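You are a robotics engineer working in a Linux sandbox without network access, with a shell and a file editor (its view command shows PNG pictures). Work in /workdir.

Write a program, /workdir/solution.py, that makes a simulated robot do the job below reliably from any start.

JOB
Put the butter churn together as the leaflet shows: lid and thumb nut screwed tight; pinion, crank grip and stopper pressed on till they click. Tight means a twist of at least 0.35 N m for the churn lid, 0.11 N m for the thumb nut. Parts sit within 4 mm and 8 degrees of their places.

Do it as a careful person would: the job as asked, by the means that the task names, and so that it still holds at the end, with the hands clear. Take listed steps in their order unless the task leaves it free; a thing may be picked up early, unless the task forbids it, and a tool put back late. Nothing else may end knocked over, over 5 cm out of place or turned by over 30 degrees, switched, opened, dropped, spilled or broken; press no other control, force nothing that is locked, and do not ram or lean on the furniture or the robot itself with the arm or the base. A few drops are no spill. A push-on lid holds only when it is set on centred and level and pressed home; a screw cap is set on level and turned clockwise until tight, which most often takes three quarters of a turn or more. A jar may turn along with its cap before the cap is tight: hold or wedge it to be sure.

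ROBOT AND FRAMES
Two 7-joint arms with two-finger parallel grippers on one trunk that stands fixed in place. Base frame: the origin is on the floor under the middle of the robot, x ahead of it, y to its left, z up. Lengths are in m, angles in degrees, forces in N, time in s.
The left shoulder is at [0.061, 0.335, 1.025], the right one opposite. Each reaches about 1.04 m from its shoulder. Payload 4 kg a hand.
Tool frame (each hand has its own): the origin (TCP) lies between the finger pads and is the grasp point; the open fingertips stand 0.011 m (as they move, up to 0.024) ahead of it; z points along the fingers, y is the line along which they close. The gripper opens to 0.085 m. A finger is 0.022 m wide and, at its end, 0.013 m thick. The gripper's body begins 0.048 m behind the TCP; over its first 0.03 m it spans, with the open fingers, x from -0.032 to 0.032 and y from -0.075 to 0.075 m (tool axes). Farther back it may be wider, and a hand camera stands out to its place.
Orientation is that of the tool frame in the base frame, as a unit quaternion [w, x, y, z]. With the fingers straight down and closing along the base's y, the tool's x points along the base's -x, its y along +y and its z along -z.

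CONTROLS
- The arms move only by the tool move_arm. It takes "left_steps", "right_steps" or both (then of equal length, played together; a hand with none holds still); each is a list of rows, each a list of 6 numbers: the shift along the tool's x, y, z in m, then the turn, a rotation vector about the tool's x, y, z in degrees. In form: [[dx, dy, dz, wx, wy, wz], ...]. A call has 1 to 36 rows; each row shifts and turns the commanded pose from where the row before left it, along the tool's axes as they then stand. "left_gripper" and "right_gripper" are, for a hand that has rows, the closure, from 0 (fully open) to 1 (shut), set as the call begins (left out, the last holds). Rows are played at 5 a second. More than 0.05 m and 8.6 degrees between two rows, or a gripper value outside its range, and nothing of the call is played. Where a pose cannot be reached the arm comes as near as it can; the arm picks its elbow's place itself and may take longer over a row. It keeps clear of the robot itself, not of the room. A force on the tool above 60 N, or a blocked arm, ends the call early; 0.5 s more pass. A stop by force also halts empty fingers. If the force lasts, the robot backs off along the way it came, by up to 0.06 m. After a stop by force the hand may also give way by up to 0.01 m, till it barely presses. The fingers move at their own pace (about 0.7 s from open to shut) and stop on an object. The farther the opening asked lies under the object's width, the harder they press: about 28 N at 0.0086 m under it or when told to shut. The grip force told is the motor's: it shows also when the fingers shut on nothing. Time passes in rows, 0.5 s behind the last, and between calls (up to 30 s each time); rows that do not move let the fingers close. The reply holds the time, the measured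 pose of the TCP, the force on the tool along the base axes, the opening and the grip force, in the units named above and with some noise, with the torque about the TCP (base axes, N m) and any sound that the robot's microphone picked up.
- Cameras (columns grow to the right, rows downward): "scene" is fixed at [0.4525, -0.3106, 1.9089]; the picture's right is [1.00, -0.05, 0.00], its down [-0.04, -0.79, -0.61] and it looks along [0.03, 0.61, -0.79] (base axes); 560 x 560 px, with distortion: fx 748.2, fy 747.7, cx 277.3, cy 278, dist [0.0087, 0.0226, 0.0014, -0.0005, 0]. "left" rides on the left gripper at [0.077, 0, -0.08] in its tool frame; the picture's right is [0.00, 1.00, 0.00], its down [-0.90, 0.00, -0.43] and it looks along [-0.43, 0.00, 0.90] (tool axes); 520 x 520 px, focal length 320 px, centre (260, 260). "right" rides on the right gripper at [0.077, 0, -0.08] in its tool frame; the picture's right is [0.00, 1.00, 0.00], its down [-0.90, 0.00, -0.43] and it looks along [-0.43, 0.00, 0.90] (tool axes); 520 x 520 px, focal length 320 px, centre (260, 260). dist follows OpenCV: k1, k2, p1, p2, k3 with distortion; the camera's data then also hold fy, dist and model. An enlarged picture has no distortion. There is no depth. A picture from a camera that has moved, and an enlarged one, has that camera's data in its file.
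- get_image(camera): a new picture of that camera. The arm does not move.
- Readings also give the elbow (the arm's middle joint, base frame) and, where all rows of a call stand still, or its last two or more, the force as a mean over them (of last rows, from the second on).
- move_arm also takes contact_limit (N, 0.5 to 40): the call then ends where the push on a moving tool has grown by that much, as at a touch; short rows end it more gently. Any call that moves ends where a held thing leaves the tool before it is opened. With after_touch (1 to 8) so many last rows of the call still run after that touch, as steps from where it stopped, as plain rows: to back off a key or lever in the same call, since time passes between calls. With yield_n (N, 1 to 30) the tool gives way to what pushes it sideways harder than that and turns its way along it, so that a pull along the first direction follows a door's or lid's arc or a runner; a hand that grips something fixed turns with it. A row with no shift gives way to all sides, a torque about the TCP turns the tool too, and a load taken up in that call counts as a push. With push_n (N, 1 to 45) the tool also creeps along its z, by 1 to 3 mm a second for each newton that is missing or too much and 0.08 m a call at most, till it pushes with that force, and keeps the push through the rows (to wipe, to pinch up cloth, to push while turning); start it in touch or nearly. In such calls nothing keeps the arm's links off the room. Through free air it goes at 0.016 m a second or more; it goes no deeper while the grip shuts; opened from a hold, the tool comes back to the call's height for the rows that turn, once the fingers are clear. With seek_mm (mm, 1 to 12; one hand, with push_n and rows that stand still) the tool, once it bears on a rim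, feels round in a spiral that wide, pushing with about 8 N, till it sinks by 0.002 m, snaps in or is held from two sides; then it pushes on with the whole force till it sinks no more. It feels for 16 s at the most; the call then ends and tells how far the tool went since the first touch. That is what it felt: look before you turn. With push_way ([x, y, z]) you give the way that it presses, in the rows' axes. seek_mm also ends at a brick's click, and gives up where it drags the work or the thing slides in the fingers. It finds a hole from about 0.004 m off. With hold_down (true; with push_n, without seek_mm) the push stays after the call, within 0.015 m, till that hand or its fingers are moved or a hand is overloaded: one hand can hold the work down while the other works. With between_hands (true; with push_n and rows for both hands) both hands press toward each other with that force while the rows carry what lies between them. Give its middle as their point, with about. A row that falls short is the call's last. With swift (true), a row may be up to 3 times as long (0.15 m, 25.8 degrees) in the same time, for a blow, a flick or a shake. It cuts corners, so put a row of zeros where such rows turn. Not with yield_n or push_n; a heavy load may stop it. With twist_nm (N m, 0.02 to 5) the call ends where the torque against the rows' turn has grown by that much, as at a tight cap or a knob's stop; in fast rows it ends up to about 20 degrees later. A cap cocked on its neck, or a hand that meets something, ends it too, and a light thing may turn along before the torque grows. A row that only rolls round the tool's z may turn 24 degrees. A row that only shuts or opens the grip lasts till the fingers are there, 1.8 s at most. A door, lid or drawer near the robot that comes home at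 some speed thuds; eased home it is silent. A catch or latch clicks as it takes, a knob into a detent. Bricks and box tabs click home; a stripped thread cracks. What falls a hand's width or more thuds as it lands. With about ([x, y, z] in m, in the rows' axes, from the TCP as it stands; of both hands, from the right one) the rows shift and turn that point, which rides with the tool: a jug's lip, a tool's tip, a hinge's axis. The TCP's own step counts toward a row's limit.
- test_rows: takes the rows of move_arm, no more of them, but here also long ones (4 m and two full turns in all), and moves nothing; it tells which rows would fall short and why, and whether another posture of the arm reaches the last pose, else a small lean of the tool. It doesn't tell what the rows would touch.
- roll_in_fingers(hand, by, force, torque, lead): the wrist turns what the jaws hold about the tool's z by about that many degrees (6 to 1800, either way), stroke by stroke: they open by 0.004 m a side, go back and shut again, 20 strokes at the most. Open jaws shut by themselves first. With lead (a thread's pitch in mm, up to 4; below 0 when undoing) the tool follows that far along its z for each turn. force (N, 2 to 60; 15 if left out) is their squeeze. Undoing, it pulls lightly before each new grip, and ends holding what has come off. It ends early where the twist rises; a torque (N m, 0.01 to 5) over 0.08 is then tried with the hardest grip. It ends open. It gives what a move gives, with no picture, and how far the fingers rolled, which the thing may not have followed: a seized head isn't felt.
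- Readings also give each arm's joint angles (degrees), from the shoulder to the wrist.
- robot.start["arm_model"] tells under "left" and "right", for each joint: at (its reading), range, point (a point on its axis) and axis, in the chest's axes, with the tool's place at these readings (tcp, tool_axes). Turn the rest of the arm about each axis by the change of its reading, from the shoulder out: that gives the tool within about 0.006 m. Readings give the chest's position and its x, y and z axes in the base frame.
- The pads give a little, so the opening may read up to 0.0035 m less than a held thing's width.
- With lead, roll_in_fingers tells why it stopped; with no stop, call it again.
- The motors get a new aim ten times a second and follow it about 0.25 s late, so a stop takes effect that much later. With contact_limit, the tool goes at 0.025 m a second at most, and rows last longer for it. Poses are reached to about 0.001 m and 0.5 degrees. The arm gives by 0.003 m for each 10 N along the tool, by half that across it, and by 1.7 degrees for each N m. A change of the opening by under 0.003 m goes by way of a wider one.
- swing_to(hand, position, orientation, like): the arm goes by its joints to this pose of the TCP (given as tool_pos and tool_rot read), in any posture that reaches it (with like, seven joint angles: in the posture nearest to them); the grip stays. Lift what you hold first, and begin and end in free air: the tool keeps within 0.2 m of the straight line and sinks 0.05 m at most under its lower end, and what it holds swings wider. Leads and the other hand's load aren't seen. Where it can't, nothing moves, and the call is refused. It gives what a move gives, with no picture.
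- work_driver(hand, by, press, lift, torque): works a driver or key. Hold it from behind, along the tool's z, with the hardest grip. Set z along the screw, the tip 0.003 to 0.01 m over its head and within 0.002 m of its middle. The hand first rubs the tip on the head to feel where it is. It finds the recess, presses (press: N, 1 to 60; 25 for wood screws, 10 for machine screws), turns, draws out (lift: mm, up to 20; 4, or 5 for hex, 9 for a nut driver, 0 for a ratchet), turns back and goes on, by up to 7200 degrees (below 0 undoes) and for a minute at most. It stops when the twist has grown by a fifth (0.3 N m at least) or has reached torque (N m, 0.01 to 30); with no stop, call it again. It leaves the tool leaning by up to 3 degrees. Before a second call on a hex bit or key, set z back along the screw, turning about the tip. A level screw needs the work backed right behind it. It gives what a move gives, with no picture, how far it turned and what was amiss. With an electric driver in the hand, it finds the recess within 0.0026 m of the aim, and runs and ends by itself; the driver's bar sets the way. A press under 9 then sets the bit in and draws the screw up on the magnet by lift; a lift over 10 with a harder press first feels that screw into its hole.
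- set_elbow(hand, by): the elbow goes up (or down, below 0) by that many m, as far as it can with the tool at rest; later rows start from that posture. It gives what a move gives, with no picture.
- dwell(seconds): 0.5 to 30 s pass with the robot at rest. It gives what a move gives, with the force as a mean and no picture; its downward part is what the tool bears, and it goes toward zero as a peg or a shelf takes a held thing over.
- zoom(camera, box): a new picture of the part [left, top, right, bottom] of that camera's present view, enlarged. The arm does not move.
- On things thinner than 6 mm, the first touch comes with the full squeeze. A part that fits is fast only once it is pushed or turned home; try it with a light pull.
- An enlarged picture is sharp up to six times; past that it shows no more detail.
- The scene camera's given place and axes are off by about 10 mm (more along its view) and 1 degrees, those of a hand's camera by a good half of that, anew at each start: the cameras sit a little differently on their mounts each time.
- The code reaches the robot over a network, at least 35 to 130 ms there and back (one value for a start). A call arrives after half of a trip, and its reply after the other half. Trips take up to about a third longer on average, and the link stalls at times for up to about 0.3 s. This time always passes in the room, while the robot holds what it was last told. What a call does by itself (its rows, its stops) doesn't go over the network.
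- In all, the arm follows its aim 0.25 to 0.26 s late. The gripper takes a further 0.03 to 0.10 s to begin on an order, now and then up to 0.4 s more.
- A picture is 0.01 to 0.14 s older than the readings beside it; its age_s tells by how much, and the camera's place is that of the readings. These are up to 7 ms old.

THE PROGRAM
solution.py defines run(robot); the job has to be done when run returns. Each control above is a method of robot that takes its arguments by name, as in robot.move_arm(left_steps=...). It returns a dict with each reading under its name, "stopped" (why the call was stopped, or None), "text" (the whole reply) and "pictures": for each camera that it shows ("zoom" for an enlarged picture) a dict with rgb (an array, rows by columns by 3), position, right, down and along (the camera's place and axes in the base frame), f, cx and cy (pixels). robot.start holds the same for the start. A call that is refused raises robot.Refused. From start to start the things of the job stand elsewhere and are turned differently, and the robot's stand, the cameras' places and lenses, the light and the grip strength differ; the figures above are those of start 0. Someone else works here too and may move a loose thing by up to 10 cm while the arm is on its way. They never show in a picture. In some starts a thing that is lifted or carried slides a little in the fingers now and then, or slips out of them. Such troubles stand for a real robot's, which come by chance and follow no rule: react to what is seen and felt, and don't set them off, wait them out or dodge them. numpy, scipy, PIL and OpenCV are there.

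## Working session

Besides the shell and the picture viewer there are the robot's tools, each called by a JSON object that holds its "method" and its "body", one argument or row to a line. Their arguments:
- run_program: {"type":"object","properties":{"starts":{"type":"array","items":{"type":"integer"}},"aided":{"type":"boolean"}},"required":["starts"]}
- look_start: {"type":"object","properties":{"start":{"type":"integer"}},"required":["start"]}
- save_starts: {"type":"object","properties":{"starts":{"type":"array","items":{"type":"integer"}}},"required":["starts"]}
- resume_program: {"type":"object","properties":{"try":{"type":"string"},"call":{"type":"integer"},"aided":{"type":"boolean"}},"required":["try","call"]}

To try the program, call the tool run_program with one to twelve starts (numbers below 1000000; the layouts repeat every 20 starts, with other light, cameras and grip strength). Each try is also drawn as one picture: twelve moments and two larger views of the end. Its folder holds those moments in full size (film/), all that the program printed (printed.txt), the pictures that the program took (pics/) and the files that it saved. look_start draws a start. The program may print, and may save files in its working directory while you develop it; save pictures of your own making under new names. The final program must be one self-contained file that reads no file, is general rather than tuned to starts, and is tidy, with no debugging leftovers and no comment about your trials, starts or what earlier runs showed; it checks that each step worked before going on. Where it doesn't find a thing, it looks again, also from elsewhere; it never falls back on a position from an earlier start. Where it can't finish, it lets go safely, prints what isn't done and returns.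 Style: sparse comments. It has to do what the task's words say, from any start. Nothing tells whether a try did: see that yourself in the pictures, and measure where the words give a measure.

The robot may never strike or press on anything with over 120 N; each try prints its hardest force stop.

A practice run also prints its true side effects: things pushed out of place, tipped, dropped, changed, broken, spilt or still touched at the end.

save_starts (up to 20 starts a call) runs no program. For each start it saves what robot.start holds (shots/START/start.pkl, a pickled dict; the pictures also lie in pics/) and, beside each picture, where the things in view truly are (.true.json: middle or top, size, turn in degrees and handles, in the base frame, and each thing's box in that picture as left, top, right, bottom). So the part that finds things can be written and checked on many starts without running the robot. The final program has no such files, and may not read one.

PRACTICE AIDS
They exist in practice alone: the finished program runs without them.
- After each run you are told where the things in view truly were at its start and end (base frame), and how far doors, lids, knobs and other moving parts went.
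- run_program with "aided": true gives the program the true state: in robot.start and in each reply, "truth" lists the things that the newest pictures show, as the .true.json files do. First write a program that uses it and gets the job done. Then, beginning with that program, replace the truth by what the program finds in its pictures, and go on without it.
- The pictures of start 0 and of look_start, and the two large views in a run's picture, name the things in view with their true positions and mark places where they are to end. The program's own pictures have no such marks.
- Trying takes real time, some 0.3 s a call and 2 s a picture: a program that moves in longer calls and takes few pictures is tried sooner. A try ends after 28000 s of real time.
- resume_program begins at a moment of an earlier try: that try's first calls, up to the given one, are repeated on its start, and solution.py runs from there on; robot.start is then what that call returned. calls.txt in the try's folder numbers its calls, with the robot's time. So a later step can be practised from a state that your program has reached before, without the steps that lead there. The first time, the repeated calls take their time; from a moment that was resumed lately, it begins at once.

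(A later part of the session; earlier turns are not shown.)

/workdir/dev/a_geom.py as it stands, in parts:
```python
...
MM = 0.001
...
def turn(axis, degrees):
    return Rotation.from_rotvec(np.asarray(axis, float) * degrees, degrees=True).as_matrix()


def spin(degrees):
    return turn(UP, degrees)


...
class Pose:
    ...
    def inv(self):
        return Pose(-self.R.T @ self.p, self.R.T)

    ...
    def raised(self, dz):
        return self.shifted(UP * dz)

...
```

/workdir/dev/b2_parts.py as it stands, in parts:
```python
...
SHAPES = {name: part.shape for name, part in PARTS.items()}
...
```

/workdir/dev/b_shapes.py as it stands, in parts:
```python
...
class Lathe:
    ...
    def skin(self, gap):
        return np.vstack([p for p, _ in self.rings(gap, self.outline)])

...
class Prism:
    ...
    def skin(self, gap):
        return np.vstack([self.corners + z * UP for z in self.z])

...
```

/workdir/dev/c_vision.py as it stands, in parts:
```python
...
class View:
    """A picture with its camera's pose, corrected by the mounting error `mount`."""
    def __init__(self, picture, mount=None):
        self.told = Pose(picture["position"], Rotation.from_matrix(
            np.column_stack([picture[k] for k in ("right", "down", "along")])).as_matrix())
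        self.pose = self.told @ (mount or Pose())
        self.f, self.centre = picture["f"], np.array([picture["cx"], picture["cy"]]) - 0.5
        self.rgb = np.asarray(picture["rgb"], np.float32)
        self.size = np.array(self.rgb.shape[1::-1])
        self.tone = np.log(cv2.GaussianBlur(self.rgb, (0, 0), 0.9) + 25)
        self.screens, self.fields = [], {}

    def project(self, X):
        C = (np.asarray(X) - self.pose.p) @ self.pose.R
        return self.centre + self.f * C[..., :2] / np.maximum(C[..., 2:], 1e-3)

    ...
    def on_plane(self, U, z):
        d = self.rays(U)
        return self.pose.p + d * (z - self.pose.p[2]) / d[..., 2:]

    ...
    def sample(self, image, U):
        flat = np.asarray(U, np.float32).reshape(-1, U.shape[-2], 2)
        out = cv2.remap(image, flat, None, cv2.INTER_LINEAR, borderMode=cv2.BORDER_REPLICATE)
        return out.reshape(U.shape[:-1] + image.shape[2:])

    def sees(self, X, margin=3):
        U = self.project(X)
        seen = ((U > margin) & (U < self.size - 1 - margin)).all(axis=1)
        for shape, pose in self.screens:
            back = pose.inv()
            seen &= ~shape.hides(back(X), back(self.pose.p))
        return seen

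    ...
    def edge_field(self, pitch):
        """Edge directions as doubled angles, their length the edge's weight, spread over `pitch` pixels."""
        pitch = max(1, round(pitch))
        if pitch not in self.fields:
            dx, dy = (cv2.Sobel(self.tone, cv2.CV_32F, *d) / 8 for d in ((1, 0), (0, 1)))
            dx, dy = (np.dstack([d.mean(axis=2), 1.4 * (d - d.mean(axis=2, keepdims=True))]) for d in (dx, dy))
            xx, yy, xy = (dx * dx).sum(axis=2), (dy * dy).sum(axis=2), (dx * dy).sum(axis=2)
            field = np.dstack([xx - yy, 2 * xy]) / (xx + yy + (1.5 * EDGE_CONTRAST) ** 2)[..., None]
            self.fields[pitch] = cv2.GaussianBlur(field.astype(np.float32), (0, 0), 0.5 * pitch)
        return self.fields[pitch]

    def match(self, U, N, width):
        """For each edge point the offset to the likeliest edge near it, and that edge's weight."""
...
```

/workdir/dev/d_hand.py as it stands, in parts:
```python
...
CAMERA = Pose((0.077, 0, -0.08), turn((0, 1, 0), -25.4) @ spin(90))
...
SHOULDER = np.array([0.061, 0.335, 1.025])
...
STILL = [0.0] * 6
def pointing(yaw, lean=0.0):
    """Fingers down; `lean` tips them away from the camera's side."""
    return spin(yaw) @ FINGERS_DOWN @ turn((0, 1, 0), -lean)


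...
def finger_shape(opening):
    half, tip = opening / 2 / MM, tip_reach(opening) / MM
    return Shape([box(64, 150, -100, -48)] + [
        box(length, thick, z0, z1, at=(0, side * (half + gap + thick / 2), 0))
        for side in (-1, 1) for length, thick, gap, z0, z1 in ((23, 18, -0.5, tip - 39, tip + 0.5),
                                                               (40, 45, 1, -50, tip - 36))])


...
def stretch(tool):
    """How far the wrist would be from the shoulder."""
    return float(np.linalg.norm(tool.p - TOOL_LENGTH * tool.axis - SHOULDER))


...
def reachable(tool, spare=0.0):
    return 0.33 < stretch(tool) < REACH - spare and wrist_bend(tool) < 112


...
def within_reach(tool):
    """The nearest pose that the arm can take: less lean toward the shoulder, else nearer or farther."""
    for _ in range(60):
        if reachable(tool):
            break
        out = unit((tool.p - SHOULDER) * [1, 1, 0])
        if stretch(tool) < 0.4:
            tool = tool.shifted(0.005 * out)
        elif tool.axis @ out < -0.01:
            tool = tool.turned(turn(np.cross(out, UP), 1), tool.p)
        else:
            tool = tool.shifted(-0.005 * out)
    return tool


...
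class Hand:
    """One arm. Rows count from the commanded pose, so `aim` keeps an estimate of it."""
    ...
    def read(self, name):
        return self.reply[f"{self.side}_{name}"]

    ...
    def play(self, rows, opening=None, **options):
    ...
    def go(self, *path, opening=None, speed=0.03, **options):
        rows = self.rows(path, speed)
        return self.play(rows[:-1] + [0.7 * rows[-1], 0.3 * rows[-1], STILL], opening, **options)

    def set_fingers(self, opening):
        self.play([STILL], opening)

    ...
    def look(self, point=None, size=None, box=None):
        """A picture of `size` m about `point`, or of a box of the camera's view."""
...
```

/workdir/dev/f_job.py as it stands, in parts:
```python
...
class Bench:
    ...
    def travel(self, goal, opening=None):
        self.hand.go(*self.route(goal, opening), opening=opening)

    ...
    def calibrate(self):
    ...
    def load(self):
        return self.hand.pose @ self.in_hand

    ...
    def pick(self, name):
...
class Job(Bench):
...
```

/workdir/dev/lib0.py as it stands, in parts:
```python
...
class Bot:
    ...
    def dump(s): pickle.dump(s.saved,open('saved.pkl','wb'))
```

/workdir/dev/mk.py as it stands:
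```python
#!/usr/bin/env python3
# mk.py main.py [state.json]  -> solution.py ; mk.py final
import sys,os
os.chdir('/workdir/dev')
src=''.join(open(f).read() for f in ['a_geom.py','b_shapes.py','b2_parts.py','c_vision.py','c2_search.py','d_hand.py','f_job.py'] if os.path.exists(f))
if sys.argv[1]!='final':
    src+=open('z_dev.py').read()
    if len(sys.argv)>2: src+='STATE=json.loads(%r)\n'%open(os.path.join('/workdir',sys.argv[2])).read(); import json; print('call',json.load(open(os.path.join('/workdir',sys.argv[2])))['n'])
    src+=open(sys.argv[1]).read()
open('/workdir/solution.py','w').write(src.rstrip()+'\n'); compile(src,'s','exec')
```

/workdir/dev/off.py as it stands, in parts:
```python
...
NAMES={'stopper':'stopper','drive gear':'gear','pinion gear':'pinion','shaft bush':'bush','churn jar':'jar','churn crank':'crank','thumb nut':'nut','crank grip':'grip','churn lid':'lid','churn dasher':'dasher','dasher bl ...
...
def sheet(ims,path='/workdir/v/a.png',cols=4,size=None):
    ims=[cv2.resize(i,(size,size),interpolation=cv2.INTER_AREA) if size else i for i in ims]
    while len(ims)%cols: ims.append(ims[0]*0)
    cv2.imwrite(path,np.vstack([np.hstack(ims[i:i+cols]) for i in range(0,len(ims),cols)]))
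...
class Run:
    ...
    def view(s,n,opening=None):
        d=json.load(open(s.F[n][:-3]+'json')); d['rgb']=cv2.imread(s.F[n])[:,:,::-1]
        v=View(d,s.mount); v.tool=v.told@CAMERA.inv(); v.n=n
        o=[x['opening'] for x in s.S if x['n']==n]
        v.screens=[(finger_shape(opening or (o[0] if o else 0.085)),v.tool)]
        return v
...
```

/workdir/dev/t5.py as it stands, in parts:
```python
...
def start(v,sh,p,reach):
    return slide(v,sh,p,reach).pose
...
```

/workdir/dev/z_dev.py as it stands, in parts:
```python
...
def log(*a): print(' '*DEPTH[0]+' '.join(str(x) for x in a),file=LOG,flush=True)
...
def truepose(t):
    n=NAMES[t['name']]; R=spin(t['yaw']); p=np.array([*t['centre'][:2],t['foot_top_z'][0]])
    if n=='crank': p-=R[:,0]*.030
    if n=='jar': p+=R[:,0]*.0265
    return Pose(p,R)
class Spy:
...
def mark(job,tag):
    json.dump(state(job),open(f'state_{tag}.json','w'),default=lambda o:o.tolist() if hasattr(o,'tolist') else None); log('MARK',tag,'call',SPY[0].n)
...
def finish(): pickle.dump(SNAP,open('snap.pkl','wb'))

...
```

View /workdir/v/a.png

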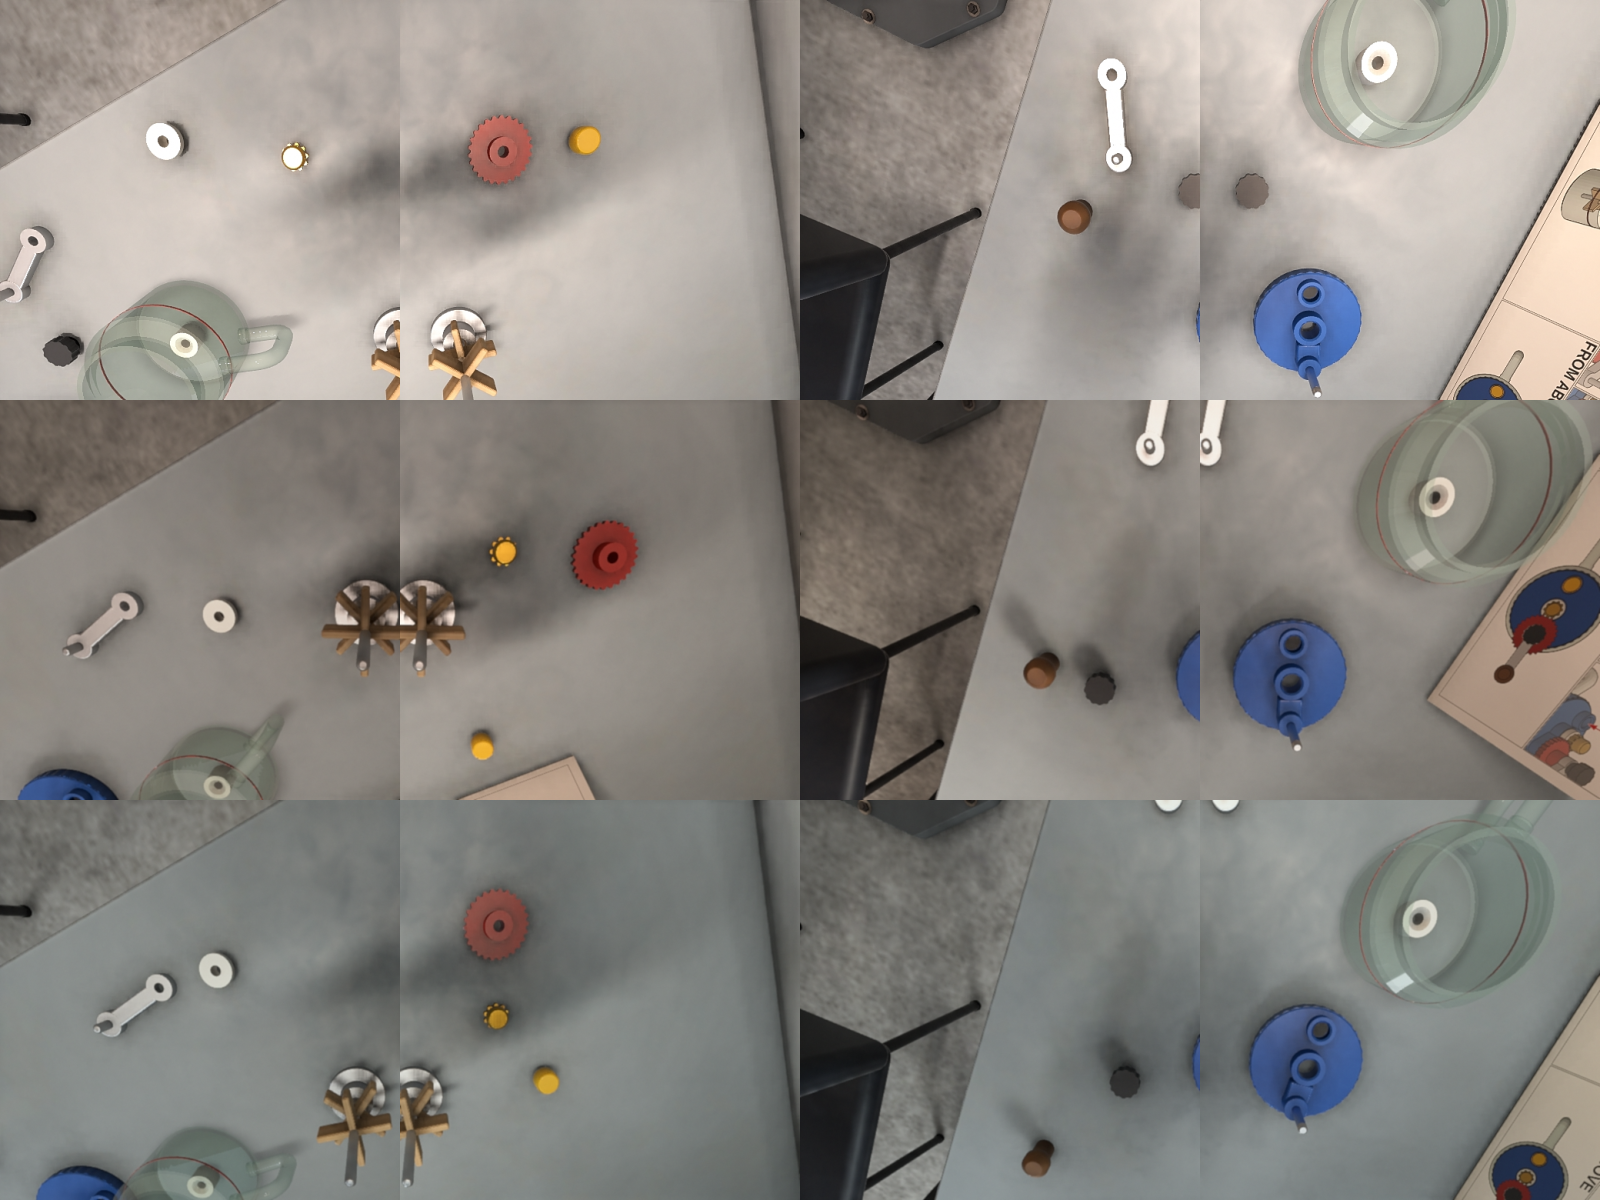

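```bash
cd /workdir; cat > dev/c2_search.py <<'E'
# ------------------------------------------------------------------ search

def disc(radius):
    return cv2.getStructuringElement(cv2.MORPH_ELLIPSE, (2 * int(radius) + 1,) * 2)


def tint(tone):
    """Red against green, yellow against blue, and brightness."""
    return tone @ np.array([[1, 0.5, 1 / 3], [-1, 0.5, 1 / 3], [0, -1, 1 / 3]], np.float32)


def silhouette(view, things):
    mask = np.zeros(view.rgb.shape[:2], np.uint8)
    for shape, pose in things:
        for solid in shape.solids:
            X = (pose @ solid.pose)(solid.skin(4 * MM))
            if ((X - view.pose.p) @ view.pose.axis).min() > 0.01:
                cv2.fillConvexPoly(mask, cv2.convexHull(view.project(X).round().astype(np.int32)), 1)
    return mask


def bare_table(view, scale):
    """Mask of the large, plain, grey parts of a wide picture; `scale` is in pixels per m."""
    slope = np.hypot(*(cv2.Sobel(view.tone, cv2.CV_32F, *d) / 8 for d in ((1, 0), (0, 1)))).max(axis=2)
    hue = tint(view.tone)[..., :2]
    plain = (slope < max(0.016, 3 * np.median(slope))) & (silhouette(view, view.screens[:1]) == 0)
    plain &= np.linalg.norm(hue - np.median(hue[plain & (view.tone.mean(axis=2) > 4.5)], axis=0), axis=2) < 0.1
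    plain = cv2.morphologyEx(plain.astype(np.uint8), cv2.MORPH_OPEN, disc(0.005 * scale))
    _, labels, stats, _ = cv2.connectedComponentsWithStats(plain, connectivity=4)
    return (labels > 0) & (stats[labels, cv2.CC_STAT_AREA] > 0.008 * scale ** 2)


def blobs(view, table, known):
    """Pixels and radii (m) of whatever stands on the bare table and is not among the `known`."""
    scale = view.f / (view.pose.p[2] - table)
    bare = bare_table(view, scale)
    taken = cv2.dilate(silhouette(view, known + view.screens[:1]), disc(0.004 * scale)) > 0
    depth = cv2.GaussianBlur(cv2.distanceTransform((~bare & ~taken).astype(np.uint8), cv2.DIST_L2, 5), (0, 0), 1)
    peaks = np.argwhere((depth == cv2.dilate(depth, disc(0.008 * scale))) & (depth > 3))[:, ::-1]
    ring = np.array([spin(a)[:2, 0] for a in range(0, 360, 10)])
    found = []
    for u in sorted(peaks, key=lambda u: -depth[u[1], u[0]]):
        point, pixels = view.on_plane(u, table), depth[u[1], u[0]]
        radius = pixels / view.scale(point)
        about = view.sample(np.dstack([bare, taken]).astype(np.float32), u + ring * (1.5 * pixels + 5)).mean(axis=0)
        if (0.005 < radius < 0.09 and 0.15 < np.linalg.norm(point - SHOULDER) < 1.0 and about @ [1, 0.5] > 0.3
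                and all(np.linalg.norm(u - v) > 1.2 * depth[v[1], v[0]] for v, _ in found)):
            found.append((u, radius))
    return found


E
cat > dev/t8.py <<'E'
exec(open('/workdir/dev/off.py').read())
ims=[]
for s in range(20):
    d=pickle.load(open(f'/workdir/shots/{s}/start.pkl','rb'))
    v=View(d['pictures']['left']); v.tool=v.told@CAMERA.inv(); v.screens=[(finger_shape(0.085),v.tool)]
    t=time.time(); B=blobs(v,0.74,[]); t=time.time()-t
    im=v.rgb[:,:,::-1].copy(); bare=bare_table(v,v.f/(v.pose.p[2]-.74)); im[bare]=im[bare]*.6+np.array([0,90,0])
    im=im.astype('uint8').copy()
    for u,r in B: cv2.circle(im,tuple(map(int,u)),int(r*v.scale(v.on_plane(u,.74))),(0,0,255),2)
    T=json.load(open(glob.glob(f'/workdir/shots/{s}/pics/*left.true.json')[0]))
    T=T if isinstance(T,list) else T['things']
    out=[]
    for t_ in T:
        if t_['name'] in NAMES:
            X=np.array(t_['centre'])
            if not v.sees(X[None],25)[0]: continue
            dd=[(np.linalg.norm(v.on_plane(u,X[2])-X),r) for u,r in B]; e,r=min(dd)
            out.append(f"{NAMES[t_['name']]} {e*1e3:.0f}/{r*1e3:.0f}")
    print(s,len(B),f'{t:.2f}',*out); ims.append(im)
sheet(ims[:12],cols=4,size=390)
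E
python3 dev/t8.py
```

```text
0 19 0.14 jar 28/68 dasher 23/37 bush 5/18 gear 6/29 crank 6/20 lid 29/51 pinion 4/17 nut 13/18 grip 38/9 stopper 2/17 block 11/37
1 14 0.10 jar 25/71 dasher 12/23 bush 3/21 lid 107/7 pinion 5/16 grip 65/7 stopper 7/17 block 7/38
2 13 0.11 jar 39/75 dasher 21/12 bush 3/18 gear 4/28 crank 36/14 lid 43/47 pinion 4/15 nut 4/17 grip 105/17 stopper 2/16 block 5/34
3 49 0.14 jar 25/67 dasher 18/13 bush 3/18 gear 6/29 crank 16/17 lid 41/50 pinion 7/15 nut 10/18 grip 22/16 stopper 8/16 block 6/34
4 33 0.15 jar 47/52 dasher 20/11 bush 5/19 gear 13/29 crank 37/17 lid 40/55 pinion 7/14 nut 11/20 grip 156/20 stopper 9/17 block 9/32
5 17 0.08 jar 6/62 dasher 19/36 bush 1/17 gear 2/32 crank 10/17 lid 141/22 pinion 4/16 grip 237/22 stopper 3/17 block 4/36
6 17 0.10 jar 45/78 dasher 27/38 bush 1/19 gear 5/31 crank 20/16 lid 49/31 pinion 6/16 grip 158/31 stopper 8/15 block 10/38
7 14 0.11 jar 35/69 dasher 12/31 bush 5/19 gear 8/32 crank 25/20 lid 46/56 pinion 5/22 nut 99/20 grip 25/16 stopper 5/16 block 3/38
8 18 0.11 jar 59/76 dasher 35/37 bush 5/19 gear 8/30 crank 10/17 lid 45/37 pinion 5/15 nut 93/17 grip 32/6 stopper 5/16 block 9/37
9 16 0.12 jar 27/73 dasher 37/36 bush 7/17 crank 4/15 lid 48/46 pinion 7/14 nut 14/18 grip 3/17 block 10/36
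10 15 0.11 jar 40/72 bush 7/19 crank 18/17 lid 53/36 stopper 6/17
11 25 0.11 jar 142/11 dasher 45/33 bush 4/17 gear 7/28 crank 11/16 lid 157/12 pinion 1/14 nut 66/12 grip 127/12 stopper 2/14 block 5/33
12 17 0.11 jar 13/69 dasher 28/37 bush 13/18 lid 134/74 pinion 9/16 stopper 7/15 block 7/37
13 18 0.12 jar 39/70 dasher 21/10 bush 2/18 gear 5/30 crank 4/10 lid 37/50 pinion 2/16 nut 8/18 grip 190/50 stopper 4/15 block 3/35
14 17 0.11 jar 37/75 dasher 32/33 bush 10/18 gear 8/31 crank 10/17 lid 76/18 pinion 10/15 nut 12/19 grip 164/13 stopper 9/16 block 10/33
15 27 0.13 jar 23/66 dasher 29/15 bush 8/18 gear 8/30 crank 10/18 lid 42/52 pinion 10/16 nut 13/19 grip 97/15 stopper 10/16 block 14/33
16 18 0.09 jar 31/70 dasher 4/35 bush 13/19 lid 74/27 pinion 14/18 stopper 7/15 block 8/35
17 20 0.08 jar 40/73 dasher 21/9 bush 7/19 gear 4/30 crank 9/16 lid 67/10 pinion 5/15 nut 96/11 stopper 8/17 block 11/32
18 15 0.08 jar 8/59 dasher 3/38 bush 2/18 crank 18/16 lid 101/13 pinion 5/15 nut 11/13 stopper 5/18 block 4/38
19 19 0.13 jar 35/69 dasher 20/38 bush 14/19 crank 13/22 lid 70/22 pinion 10/15 block 9/38
```

View /workdir/v/a.png

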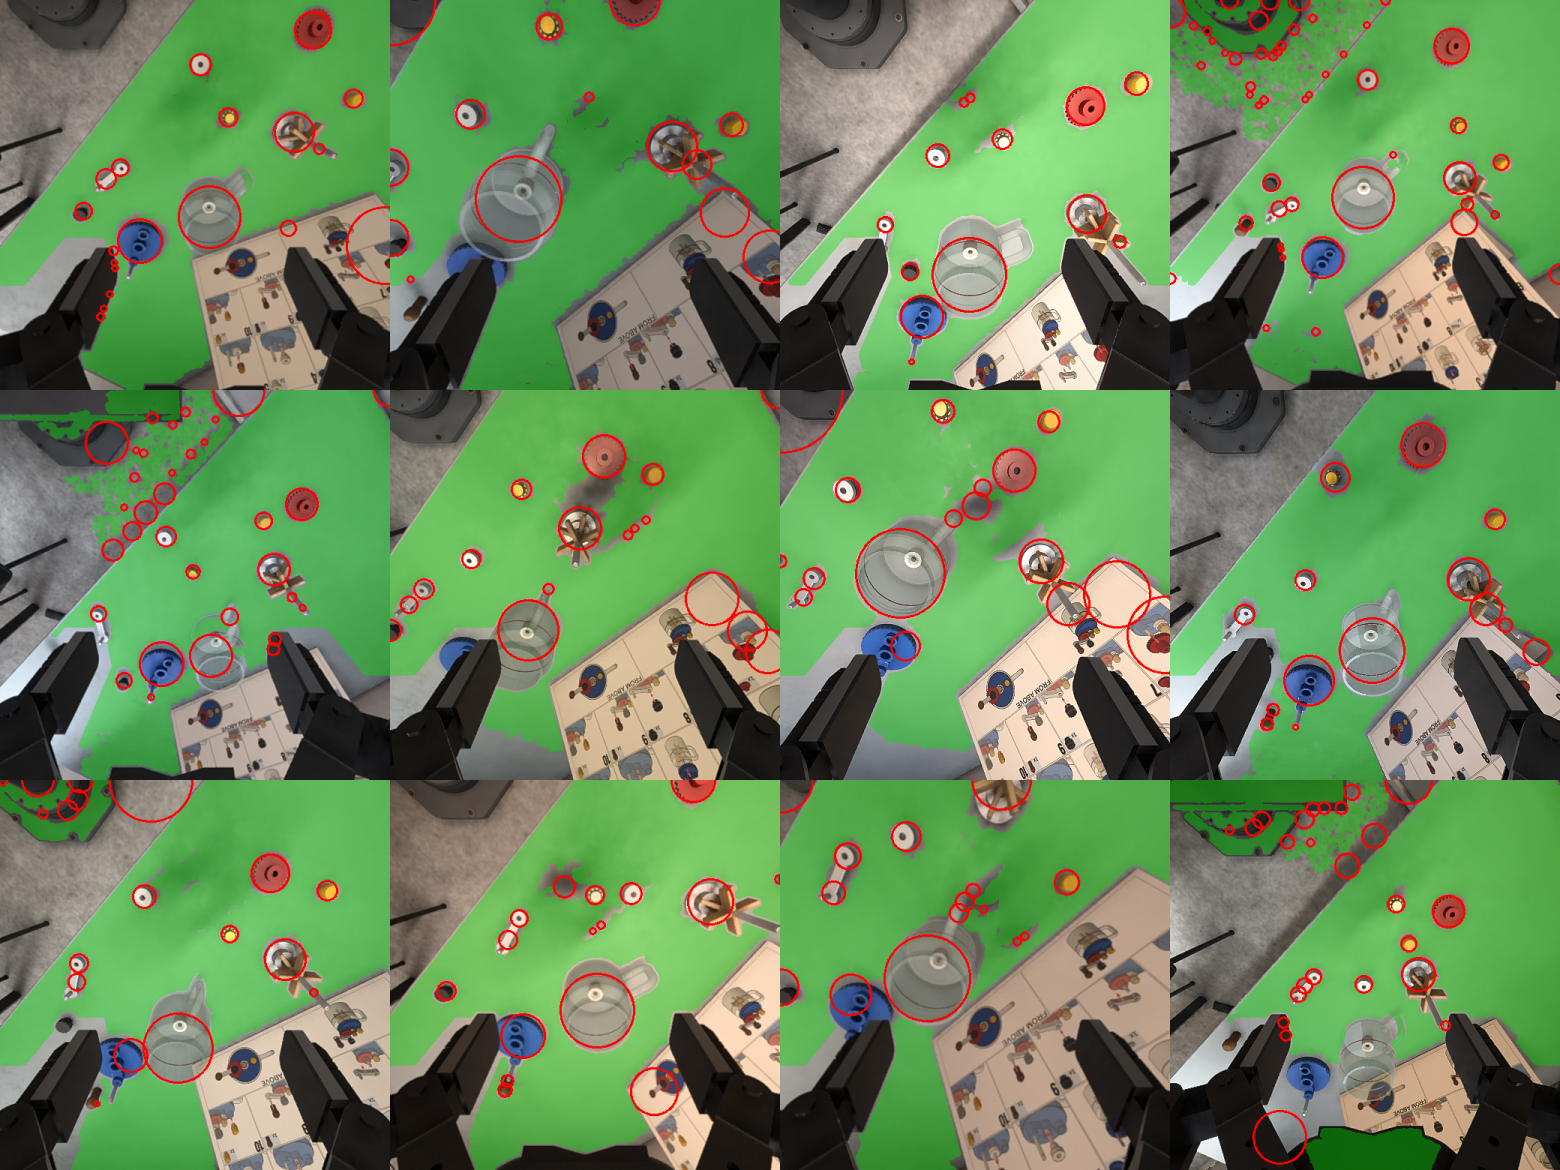

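```bash
cd /workdir; python3 - <<'E'
def sub(f,a,b):
    s=open(f).read(); assert s.count(a)>=1,(f,a); open(f,'w').write(s.replace(a,b,1))
s=open('dev/c2_search.py').read()
s=s[:s.index('def bare_table')]+'''def bare_table(view, scale):
    """Mask of the large, plain, grey parts of a wide picture; `scale` is in pixels per m."""
    hue = tint(view.tone)[..., :2]
    plain = (view.slope < max(0.016, 3 * np.median(view.slope))) & (silhouette(view, view.screens[:1]) == 0)
    plain &= np.linalg.norm(hue - np.median(hue[plain & (view.tone.mean(axis=2) > 4.5)], axis=0), axis=2) < 0.1
    plain = cv2.morphologyEx(plain.astype(np.uint8), cv2.MORPH_OPEN, disc(0.005 * scale))
    _, labels, stats, _ = cv2.connectedComponentsWithStats(plain, connectivity=4)
    return (labels > 0) & (stats[labels, cv2.CC_STAT_AREA] > 0.008 * scale ** 2)


def blobs(view, table, known):
    """Places and radii of whatever stands on the bare table and is not among the `known`, largest first."""
    scale = view.f / (view.pose.p[2] - table)
    bare = bare_table(view, scale)
    taken = cv2.dilate(silhouette(view, known + view.screens[:1]), disc(0.004 * scale)) > 0
    depth = cv2.GaussianBlur(cv2.distanceTransform((~bare & ~taken).astype(np.uint8), cv2.DIST_L2, 5), (0, 0), 1)
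    peaks = np.argwhere((depth == cv2.dilate(depth, disc(0.008 * scale))) & (depth > 3))[:, ::-1]
    ring = np.array([spin(a)[:2, 0] for a in range(0, 360, 10)])
    found = []
    for u in sorted(peaks, key=lambda u: -depth[u[1], u[0]]):
        pixels = depth[u[1], u[0]]
        radius = pixels / view.scale(view.on_plane(u, table))
        point = view.on_plane(u, table + 0.55 * radius)
        about = view.sample(np.dstack([bare, taken]).astype(np.float32), u + ring * (1.5 * pixels + 5)).mean(axis=0)
        sharp = view.sample(view.slope, u + ring[:, None] * np.arange(pixels + 1)[:, None]).max(axis=1)
        if (0.007 < radius < 0.09 and 0.2 < np.linalg.norm(point - SHOULDER) < 1.0
                and about @ [1, 0.5] > 0.3 and np.percentile(sharp, 75) > 0.035
                and all(np.linalg.norm(point - other) > 1.2 * size for other, size in found)):
            found.append((point, radius))
    return found


'''
open('dev/c2_search.py','w').write(s)
sub('dev/c_vision.py','''        self.screens, self.fields = [], {}
''','''        self.dx, self.dy = (cv2.Sobel(self.tone, cv2.CV_32F, *d) / 8 for d in ((1, 0), (0, 1)))
        self.slope = np.hypot(self.dx, self.dy).max(axis=2)
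        self.screens, self.fields = [], {}
''')
sub('dev/c_vision.py','''            dx, dy = (cv2.Sobel(self.tone, cv2.CV_32F, *d) / 8 for d in ((1, 0), (0, 1)))
            dx, dy = (np.dstack([d.mean(axis=2), 1.4 * (d - d.mean(axis=2, keepdims=True))]) for d in (dx, dy))
''','''            dx, dy = (np.dstack([d.mean(axis=2), 1.4 * (d - d.mean(axis=2, keepdims=True))])
                      for d in (self.dx, self.dy))
''')
sub('dev/d_hand.py','return 0.33 < stretch','return 0.27 < stretch')
sub('dev/d_hand.py','if stretch(tool) < 0.4:','if stretch(tool) < 0.3:')
sub('dev/t8.py','''for u,r in B: cv2.circle(im,tuple(map(int,u)),int(r*v.scale(v.on_plane(u,.74))),(0,0,255),2)''','''B=[(v.project(p),r) for p,r in B]
    for u,r in B: cv2.circle(im,tuple(map(int,u)),int(r*v.scale(v.on_plane(u,.74))),(0,0,255),2)''')
E
python3 dev/t8.py | cut -c1-150 | head -12
cat > dev/e11.py <<'E'
POINTS=(((0.40,0.58,1.08),0,0),((0.60,0.36,1.07),-20,0),((0.62,0.40,1.06),-135,0),((0.44,0.60,1.08),-135,0))
def run(robot):
    robot=Spy(robot); job=Job(robot); hand=job.hand; D=[]
    def keep(tag,**k):
        p=dict(robot.last['pictures']['zoom']); p['rgb']=cv2.imencode('.png',np.asarray(p['rgb']))[1]; p.update(tag=tag,truth=dict(robot.truth),**k); D.append(p)
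    def collect(tag):
        for k,(p,yaw,lean) in enumerate(POINTS):
            job.travel(Pose(p,pointing(yaw,lean)),0.085)
            v=hand.look(box=(0,0,520,520)); keep(tag+' wide',k=k)
            for point,r in blobs(v,0.74,[])[:16]:
                hand.look(point,0.1+3.5*r); keep(tag+' zoom',k=k,point=point,r=r)
    try:
        R=Hand(robot,'right'); R.go(Pose((0.28,-0.1,1.15),pointing(0))); job.hand.reply=R.reply
        robot.get_image(camera='scene')
        job.at={NAMES[k]:truepose(t) for k,t in robot.truth.items() if k in NAMES}
        collect('first')
        job.calibrate(); mark(job,'cal')
        rng=np.random.default_rng(int(job.at['jar'].p[0]*1e4))
        for name in ('stopper','gear','pinion','bush','crank','nut','grip','dasher','lid'):
            try:
                job.pick(name)
                p=hand.pose.p.copy(); p[:2]+=max(0,0.90-p[0]-p[1])/2
                h=rng.uniform(0.03,0.17); p[2]+=h
                if name=='dasher': p[:2]=0.3*p[:2]+0.7*np.array([0.36,0.62])
                tilt=rng.uniform(0,25); R=turn(spin(rng.uniform(0,360))[:,0],tilt)
                job.travel(within_reach(Pose(p,R@hand.pose.R)))
                q=job.load; hand.set_fingers(0.085); job.held=None; job.at.pop(name); hand.play([STILL]*5); hand.go(within_reach(hand.pose.raised(0.1)))
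                hand.look(box=(0,0,520,520)); robot.get_image(camera='scene')
                t=[t for t in robot.truth.values() if NAMES.get(t['name'])==name][0]
                log('DROP',name,f'h {q.p[2]-.74:.3f} tilt {tilt:.0f} moved {np.linalg.norm(q(SHAPES[name].middle)[:2]-t["centre"][:2]):.3f}',t['centre'],t['yaw'],'tilt',t['tilt'],t['foot_top_z'])
            except (Trouble,GiveUp) as e:
                log('FAIL',name,e); job.held=None; hand.set_fingers(0.06); hand.go(hand.pose.raised(0.08))
        robot.get_image(camera='scene')
        collect('dropped')
    finally:
        finish(); pickle.dump(D,open('data.pkl','wb'))
E
dev/mk.py e11.py
```

```text
0 20 0.12 jar 28/68 dasher 23/37 bush 5/18 gear 6/29 crank 6/20 lid 29/51 pinion 4/17 nut 13/18 grip 38/9 stopper 2/17 block 11/37
1 12 0.07 jar 25/71 dasher 12/23 bush 3/21 lid 139/33 pinion 5/16 grip 158/33 stopper 7/17 block 7/38
2 13 0.08 jar 39/75 dasher 21/12 bush 3/18 gear 4/28 crank 36/14 lid 43/47 pinion 4/15 nut 4/17 grip 105/17 stopper 2/16 block 5/34
3 28 0.12 jar 25/67 dasher 18/13 bush 3/18 gear 6/29 crank 16/17 lid 41/50 pinion 7/15 nut 10/18 grip 22/16 stopper 8/16 block 6/34
4 25 0.11 jar 47/52 dasher 20/11 bush 5/19 gear 13/29 crank 37/17 lid 40/55 pinion 7/14 nut 11/20 grip 156/20 stopper 9/17 block 9/32
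5 14 0.07 jar 6/62 dasher 19/36 bush 1/17 gear 2/32 crank 10/17 lid 141/22 pinion 4/16 grip 237/22 stopper 3/17 block 4/36
6 16 0.09 jar 45/78 dasher 27/38 bush 1/19 gear 5/31 crank 20/16 lid 49/31 pinion 6/16 grip 158/31 stopper 8/15 block 10/38
7 14 0.09 jar 35/69 dasher 12/31 bush 5/19 gear 8/32 crank 25/20 lid 46/56 pinion 5/22 nut 99/20 grip 25/16 stopper 5/16 block 3/38
8 15 0.07 jar 59/76 dasher 35/37 bush 5/19 gear 8/30 crank 10/17 lid 45/37 pinion 5/15 nut 93/17 grip 148/37 stopper 5/16 block 9/37
9 14 0.06 jar 27/73 dasher 6/23 bush 7/17 crank 4/15 lid 48/46 pinion 7/14 nut 14/18 grip 3/17 block 10/36
10 11 0.06 jar 40/72 bush 7/19 crank 18/17 lid 53/36 stopper 6/17
11 23 0.08 jar 142/11 dasher 45/33 bush 4/17 gear 7/28 crank 11/16 lid 157/12 pinion 1/14 nut 66/12 grip 127/12 stopper 2/14 block 5/33
```

{"method": "run_program", "body": {
  "starts": [7,8,9,11,13,14,15,16],
  "aided": true
}}

```text
start 7: the program ran to its end; ended at 273 s after 246 calls; force stops 0; side effects: churn nut on the floor; picture: runs/021_start7/film.png
truly, at the start (base frame, m): churn jar middle [0.54, 0.548, 0.802], turned -22.0 degrees; churn dasher middle [0.459, 0.704, 0.829], turned 24.0 degrees; shaft bush middle [0.462, 0.422, 0.75], turned 14.0 degrees; drive gear middle [0.26, 0.608, 0.752], turned 49.0 degrees; churn crank middle [0.549, 0.286, 0.756], turned -43.0 degrees; churn lid middle [0.713, 0.402, 0.782], turned -20.0 degrees; pinion gear middle [0.298, 0.48, 0.75], turned 33.0 degrees; thumb nut middle [0.624, 0.327, 0.751], turned 79.0 degrees; crank grip middle [0.81, 0.301, 0.762], turned 76.0 degrees; stopper middle [0.358, 0.729, 0.754], turned 54.0 degrees; dasher block middle [0.459, 0.704, 0.754], turned 24.0 degrees
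truly, at the end (base frame, m): churn jar middle [0.54, 0.548, 0.802], turned -22.0 degrees; churn dasher middle [0.392, 0.748, 0.765], turned -16.0 degrees; shaft bush middle [0.578, 0.456, 0.75], turned -95.0 degrees; drive gear middle [0.265, 0.656, 0.756], turned -98.0 degrees; churn crank middle [0.568, 0.372, 0.751], turned 25.0 degrees; churn lid middle [0.684, 0.404, 0.782], turned -19.0 degrees; pinion gear middle [0.292, 0.731, 0.749], turned 14.0 degrees; thumb nut middle [0.677, -0.25, 0.013], turned 116.0 degrees; crank grip middle [0.809, 0.298, 0.762], turned 56.0 degrees; stopper middle [0.424, 0.76, 0.751], turned 112.0 degrees; dasher block middle [0.459, 0.703, 0.754], turned 24.0 degrees; churn leaflet middle [0.756, 0.718, 0.873], turned -29.0 degrees

start 8: the program ran to its end; ended at 282 s after 252 calls; force stops 0; side effects: churn wheel was dropped, not set down; churn lid was dropped, not set down; churn dasher was dropped, not set down; picture: runs/021_start8/film.png
truly, at the start (base frame, m): churn jar middle [0.551, 0.511, 0.802], turned -21.0 degrees; churn dasher middle [0.444, 0.679, 0.829], turned 41.0 degrees; shaft bush middle [0.344, 0.449, 0.75], turned 15.0 degrees; drive gear middle [0.309, 0.644, 0.752], turned 23.0 degrees; churn crank middle [0.485, 0.312, 0.756], turned -21.0 degrees; churn lid middle [0.678, 0.367, 0.782], turned 3.0 degrees; pinion gear middle [0.404, 0.586, 0.75], turned 19.0 degrees; thumb nut middle [0.585, 0.275, 0.751], turned 50.0 degrees; crank grip middle [0.783, 0.302, 0.762], turned 41.0 degrees; stopper middle [0.334, 0.731, 0.754], turned 74.0 degrees; dasher block middle [0.444, 0.679, 0.754], turned 41.0 degrees; churn leaflet middle [0.666, 0.752, 0.873], turned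 -57.0 degrees
truly, at the end (base frame, m): churn jar middle [0.551, 0.511, 0.802], turned -21.0 degrees; churn dasher middle [0.439, 0.56, 0.765], turned 35.0 degrees; shaft bush middle [0.399, 0.504, 0.75], turned 23.0 degrees; drive gear middle [0.309, 0.643, 0.752], turned 16.0 degrees; churn crank middle [0.492, 0.436, 0.756], turned 155.0 degrees; churn lid middle [0.654, 0.318, 0.782], turned -58.0 degrees; pinion gear middle [0.38, 0.538, 0.75], turned 20.0 degrees; thumb nut middle [0.583, 0.427, 0.751], turned -49.0 degrees; crank grip middle [0.788, 0.287, 0.752], turned 10.0 degrees; stopper middle [0.218, 0.78, 0.751], turned 65.0 degrees; dasher block middle [0.444, 0.679, 0.754], turned 41.0 degrees; churn leaflet middle [0.666, 0.752, 0.873], turned -57.0 degrees

start 9: the program ran to its end; ended at 278 s after 263 calls; force stops 0; side effects: none; picture: runs/021_start9/film.png
truly, at the start (base frame, m): churn jar middle [0.566, 0.522, 0.802], turned -57.0 degrees; churn dasher middle [0.426, 0.667, 0.829], turned 71.0 degrees; shaft bush middle [0.413, 0.554, 0.75], turned 51.0 degrees; drive gear middle [0.271, 0.625, 0.752], turned 43.0 degrees; churn crank middle [0.475, 0.358, 0.756], turned -34.0 degrees; churn lid middle [0.694, 0.343, 0.782], turned -5.0 degrees; pinion gear middle [0.416, 0.497, 0.75], turned 29.0 degrees; thumb nut middle [0.587, 0.222, 0.751], turned 35.0 degrees; crank grip middle [0.823, 0.304, 0.762], turned 22.0 degrees; stopper middle [0.39, 0.785, 0.754], turned 9.0 degrees; dasher block middle [0.426, 0.667, 0.754], turned 71.0 degrees
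truly, at the end (base frame, m): churn jar middle [0.566, 0.522, 0.802], turned -57.0 degrees; churn dasher middle [0.25, 0.668, 0.765], turned 73.0 degrees; shaft bush middle [0.416, 0.553, 0.75], turned 65.0 degrees; drive gear middle [0.272, 0.586, 0.756], turned -17.0 degrees; churn crank middle [0.481, 0.406, 0.756], turned -4.0 degrees; churn lid middle [0.638, 0.374, 0.782], turned 64.0 degrees; pinion gear middle [0.471, 0.468, 0.75], turned -5.0 degrees; thumb nut middle [0.63, 0.266, 0.751], turned 29.0 degrees; crank grip middle [0.796, 0.086, 0.752], turned 9.0 degrees; stopper middle [0.317, 0.872, 0.751], turned 44.0 degrees; dasher block middle [0.426, 0.668, 0.754], turned 71.0 degrees; churn leaflet middle [0.719, 0.768, 0.873], turned -30.0 degrees

start 11: the program ran to its end; ended at 276 s after 261 calls; force stops 0; side effects: churn stopper on the floor; churn wheel was dropped, not set down; churn dasher was dropped, not set down; churn lid was dropped, not set down; picture: runs/021_start11/film.png
truly, at the start (base frame, m): churn jar middle [0.579, 0.514, 0.802], turned -38.0 degrees; churn dasher middle [0.437, 0.593, 0.829], turned 42.0 degrees; shaft bush middle [0.459, 0.49, 0.75], turned 18.0 degrees; drive gear middle [0.32, 0.637, 0.752], turned 66.0 degrees; churn crank middle [0.465, 0.374, 0.756], turned -42.0 degrees; churn lid middle [0.707, 0.355, 0.782], turned 3.0 degrees; pinion gear middle [0.307, 0.545, 0.75], turned 66.0 degrees; thumb nut middle [0.621, 0.277, 0.751], turned 54.0 degrees; crank grip middle [0.589, 0.205, 0.762], turned 70.0 degrees; stopper middle [0.372, 0.57, 0.754], turned 41.0 degrees; dasher block middle [0.437, 0.593, 0.754], turned 42.0 degrees
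truly, at the end (base frame, m): churn jar middle [0.579, 0.514, 0.802], turned -38.0 degrees; churn dasher middle [0.229, 0.789, 0.765], turned -97.0 degrees; shaft bush middle [0.552, 0.714, 0.753], turned -22.0 degrees; drive gear middle [0.329, 0.625, 0.752], turned 73.0 degrees; churn crank middle [0.466, 0.474, 0.751], turned -34.0 degrees; churn lid middle [0.8, 0.398, 0.771], turned -96.0 degrees; pinion gear middle [0.452, 0.548, 0.749], turned 95.0 degrees; thumb nut middle [0.753, 0.182, 0.751], turned -24.0 degrees; crank grip middle [0.644, 0.257, 0.762], turned 89.0 degrees; stopper middle [0.433, 0.271, 0.011], turned 56.0 degrees; dasher block middle [0.437, 0.593, 0.754], turned 42.0 degrees; churn leaflet middle [0.743, 0.653, 0.873], turned -55.0 degrees

start 13: the program ran to its end; ended at 249 s after 251 calls; force stops 0; side effects: churn pinion on the floor; churn nut on the floor; picture: runs/021_start13/film.png
truly, at the start (base frame, m): churn jar middle [0.535, 0.504, 0.802], turned -31.0 degrees; churn dasher middle [0.431, 0.663, 0.829], turned 17.0 degrees; shaft bush middle [0.362, 0.416, 0.75], turned 52.0 degrees; drive gear middle [0.361, 0.601, 0.752], turned 43.0 degrees; churn crank middle [0.446, 0.369, 0.756], turned -50.0 degrees; churn lid middle [0.68, 0.384, 0.782], turned -36.0 degrees; pinion gear middle [0.329, 0.521, 0.75], turned 37.0 degrees; thumb nut middle [0.603, 0.23, 0.751], turned 82.0 degrees; crank grip middle [0.783, 0.247, 0.762], turned 18.0 degrees; stopper middle [0.305, 0.657, 0.754], turned 62.0 degrees; dasher block middle [0.431, 0.663, 0.754], turned 17.0 degrees
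truly, at the end (base frame, m): churn jar middle [0.535, 0.504, 0.802], turned -31.0 degrees; churn dasher middle [0.433, 0.66, 0.829], turned 15.0 degrees; shaft bush middle [0.415, 0.453, 0.75], turned 52.0 degrees; drive gear middle [0.371, 0.595, 0.752], turned 54.0 degrees; churn crank middle [0.4, 0.366, 0.756], turned -176.0 degrees; churn lid middle [0.658, 0.406, 0.782], turned -23.0 degrees; pinion gear middle [0.2, 0.405, 0.009], turned -60.0 degrees; thumb nut middle [0.62, -0.164, 0.011], turned -111.0 degrees; crank grip middle [0.929, 0.353, 0.752], turned 120.0 degrees; stopper middle [0.263, 0.636, 0.754], turned 117.0 degrees; dasher block middle [0.43, 0.663, 0.754], turned 17.0 degrees; churn leaflet middle [0.697, 0.749, 0.873], turned -31.0 degrees

start 14: the program ran to its end; ended at 270 s after 264 calls; force stops 0; side effects: none; picture: runs/021_start14/film.png
truly, at the start (base frame, m): churn jar middle [0.538, 0.544, 0.802], turned -23.0 degrees; churn dasher middle [0.403, 0.639, 0.829], turned 50.0 degrees; shaft bush middle [0.389, 0.528, 0.75], turned 39.0 degrees; drive gear middle [0.281, 0.589, 0.752], turned 37.0 degrees; churn crank middle [0.481, 0.319, 0.756], turned -32.0 degrees; churn lid middle [0.691, 0.356, 0.782], turned -23.0 degrees; pinion gear middle [0.432, 0.481, 0.75], turned 23.0 degrees; thumb nut middle [0.562, 0.294, 0.751], turned 55.0 degrees; crank grip middle [0.78, 0.287, 0.762], turned 18.0 degrees; stopper middle [0.285, 0.668, 0.754], turned 50.0 degrees; dasher block middle [0.403, 0.639, 0.754], turned 50.0 degrees
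truly, at the end (base frame, m): churn jar middle [0.538, 0.544, 0.802], turned -23.0 degrees; churn dasher middle [0.297, 0.707, 0.765], turned -10.0 degrees; shaft bush middle [0.367, 0.497, 0.751], turned 84.0 degrees; drive gear middle [0.296, 0.605, 0.752], turned 48.0 degrees; churn crank middle [0.459, 0.384, 0.756], turned -83.0 degrees; churn lid middle [0.666, 0.358, 0.782], turned -32.0 degrees; pinion gear middle [0.404, 0.586, 0.75], turned 11.0 degrees; thumb nut middle [0.585, 0.318, 0.751], turned 61.0 degrees; crank grip middle [0.851, 0.346, 0.752], turned 109.0 degrees; stopper middle [0.332, 0.73, 0.754], turned -131.0 degrees; dasher block middle [0.403, 0.638, 0.754], turned 50.0 degrees; churn leaflet middle [0.8, 0.599, 0.873], turned -37.0 degrees

start 15: the program ran to its end; ended at 270 s after 253 calls; force stops 0; side effects: churn dasher was dropped, not set down; churn wheel was dropped, not set down; churn lid was dropped, not set down; picture: runs/021_start15/film.png
truly, at the start (base frame, m): churn jar middle [0.52, 0.503, 0.802], turned -17.0 degrees; churn dasher middle [0.458, 0.659, 0.829], turned 42.0 degrees; shaft bush middle [0.344, 0.557, 0.75], turned 47.0 degrees; drive gear middle [0.372, 0.627, 0.752], turned 52.0 degrees; churn crank middle [0.616, 0.344, 0.756], turned -54.0 degrees; churn lid middle [0.753, 0.417, 0.782], turned 10.0 degrees; pinion gear middle [0.334, 0.457, 0.75], turned 41.0 degrees; thumb nut middle [0.614, 0.239, 0.751], turned 51.0 degrees; crank grip middle [0.739, 0.22, 0.762], turned 27.0 degrees; stopper middle [0.329, 0.685, 0.754], turned 81.0 degrees; dasher block middle [0.458, 0.659, 0.754], turned 42.0 degrees; churn leaflet middle [0.666, 0.772, 0.873], turned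 -44.0 degrees
truly, at the end (base frame, m): churn jar middle [0.52, 0.503, 0.802], turned -17.0 degrees; churn dasher middle [0.453, 0.614, 0.774], turned 79.0 degrees; shaft bush middle [0.322, 0.594, 0.751], turned 2.0 degrees; drive gear middle [0.463, 0.792, 0.752], turned 95.0 degrees; churn crank middle [0.598, 0.367, 0.756], turned -74.0 degrees; churn lid middle [0.701, 0.417, 0.782], turned 18.0 degrees; pinion gear middle [0.426, 0.572, 0.749], turned -15.0 degrees; thumb nut middle [0.658, 0.182, 0.751], turned 48.0 degrees; crank grip middle [0.729, 0.225, 0.762], turned 37.0 degrees; stopper middle [0.317, 0.67, 0.751], turned 81.0 degrees; dasher block middle [0.459, 0.659, 0.754], turned 42.0 degrees; churn leaflet middle [0.666, 0.772, 0.873], turned -44.0 degrees

start 16: the program ran to its end; ended at 242 s after 247 calls; force stops 0; side effects: none; picture: runs/021_start16/film.png
truly, at the start (base frame, m): churn jar middle [0.513, 0.526, 0.802], turned -60.0 degrees; churn dasher middle [0.402, 0.619, 0.829], turned 49.0 degrees; shaft bush middle [0.422, 0.459, 0.75], turned 71.0 degrees; drive gear middle [0.283, 0.602, 0.752], turned 24.0 degrees; churn crank middle [0.511, 0.282, 0.756], turned -34.0 degrees; churn lid middle [0.668, 0.368, 0.782], turned -56.0 degrees; pinion gear middle [0.379, 0.423, 0.75], turned 39.0 degrees; thumb nut middle [0.664, 0.237, 0.751], turned 66.0 degrees; crank grip middle [0.638, 0.162, 0.762], turned 82.0 degrees; stopper middle [0.36, 0.702, 0.754], turned 63.0 degrees; dasher block middle [0.402, 0.619, 0.754], turned 49.0 degrees; churn leaflet middle [0.753, 0.753, 0.873], turned -51.0 degrees
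truly, at the end (base frame, m): churn jar middle [0.513, 0.526, 0.802], turned -60.0 degrees; churn dasher middle [0.409, 0.731, 0.765], turned -55.0 degrees; shaft bush middle [0.448, 0.444, 0.751], turned 79.0 degrees; drive gear middle [0.268, 0.658, 0.752], turned 23.0 degrees; churn crank middle [0.555, 0.398, 0.751], turned 1.0 degrees; churn lid middle [0.704, 0.298, 0.785], turned 69.0 degrees; pinion gear middle [0.447, 0.511, 0.749], turned -126.0 degrees; thumb nut middle [0.608, 0.269, 0.751], turned -42.0 degrees; crank grip middle [0.655, 0.229, 0.752], turned 6.0 degrees; stopper middle [0.472, 0.631, 0.754], turned 43.0 degrees; dasher block middle [0.402, 0.619, 0.754], turned 49.0 degrees; churn leaflet middle [0.753, 0.753, 0.873], turned -51.0 degrees
```

```bash
cd /workdir; grep -h "DROP\|FAIL" runs/021*/log.txt | sort -s -k2,2 | awk '{ if ($1=="DROP") print $2,$4,"t"$6,"moved",$8,"->tilt",$14,$15,$16; else print }' | column -c 200; grep -h "heard" runs/021*/log.txt | sed 's/.*heard/heard/' | sort | uniq -c
```

```text
     50 heard: thud
      3 heard: thud, thudbash: column: command not found
```

```bash
cd /workdir; grep -h "DROP\|FAIL" runs/021*/log.txt | sed 's/^ *//' | python3 -c "
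import sys,re,collections
D=collections.defaultdict(list)
for l in sys.stdin:
    if l.startswith('FAIL'): print(l.strip()); continue
    m=re.match(r'DROP (\w+) h ([\d.]+) tilt (\d+) moved ([\d.]+) .* tilt (\d+) \[(.*),',l)
    D[m[1]].append((int(float(m[2])*1e3),int(m[3]),int(float(m[4])*1e3),int(m[5]),float(m[6])<.6))
for k,v in D.items(): print(k,'  '.join(f'h{a}/t{b}->{c}mm,{d}'+('F' if e else '') for a,b,c,d,e in sorted(v)))
"
```

```text
FAIL bush the fingers missed it
FAIL dasher it left the fingers
FAIL nut the fingers missed it
FAIL gear the fingers missed it
FAIL bush it is not where it was
FAIL pinion the fingers missed it
FAIL pinion the fingers missed it
stopper h74/t17->40mm,90  h75/t6->73mm,180  h92/t12->107mm,90  h96/t7->124mm,90  h121/t17->138mm,180  h155/t15->25mm,90  h185/t6->45mm,180  h204/t21->81mm,90
gear h101/t10->1mm,0  h128/t13->7mm,0  h128/t21->15mm,129  h148/t1->0mm,0  h158/t9->10mm,0  h178/t8->42mm,131  h196/t25->180mm,0
pinion h79/t10->105mm,0  h131/t13->65mm,88  h147/t22->131mm,90  h150/t11->196mm,88  h187/t4->212mm,90F  h197/t21->50mm,90
bush h68/t9->38mm,65  h80/t12->113mm,180  h122/t2->1mm,0  h130/t3->1mm,0  h151/t4->39mm,65  h155/t24->252mm,90
crank h69/t23->33mm,0  h90/t17->60mm,90  h111/t13->57mm,90  h122/t3->31mm,0  h124/t20->70mm,0  h147/t9->77mm,90  h183/t17->101mm,0  h185/t22->80mm,0
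nut h80/t2->0mm,0  h108/t22->421mm,180F  h131/t3->2mm,0  h140/t7->130mm,180  h147/t23->154mm,180  h150/t24->587mm,90F  h156/t16->66mm,0
grip h79/t1->1mm,0  h100/t2->1mm,0  h144/t3->17mm,84  h144/t6->35mm,84  h156/t5->93mm,84  h182/t1->1mm,0  h193/t19->173mm,84  h198/t15->216mm,84
dasher h82/t17->132mm,102  h109/t24->164mm,102  h130/t19->89mm,78  h161/t11->108mm,102  h173/t6->243mm,102  h192/t23->129mm,102  h196/t10->128mm,102
lid h71/t2->22mm,0  h103/t1->28mm,0  h113/t21->31mm,0  h141/t4->47mm,0  h145/t13->62mm,0  h162/t16->54mm,0  h185/t2->81mm,99  h198/t8->101mm,119
```

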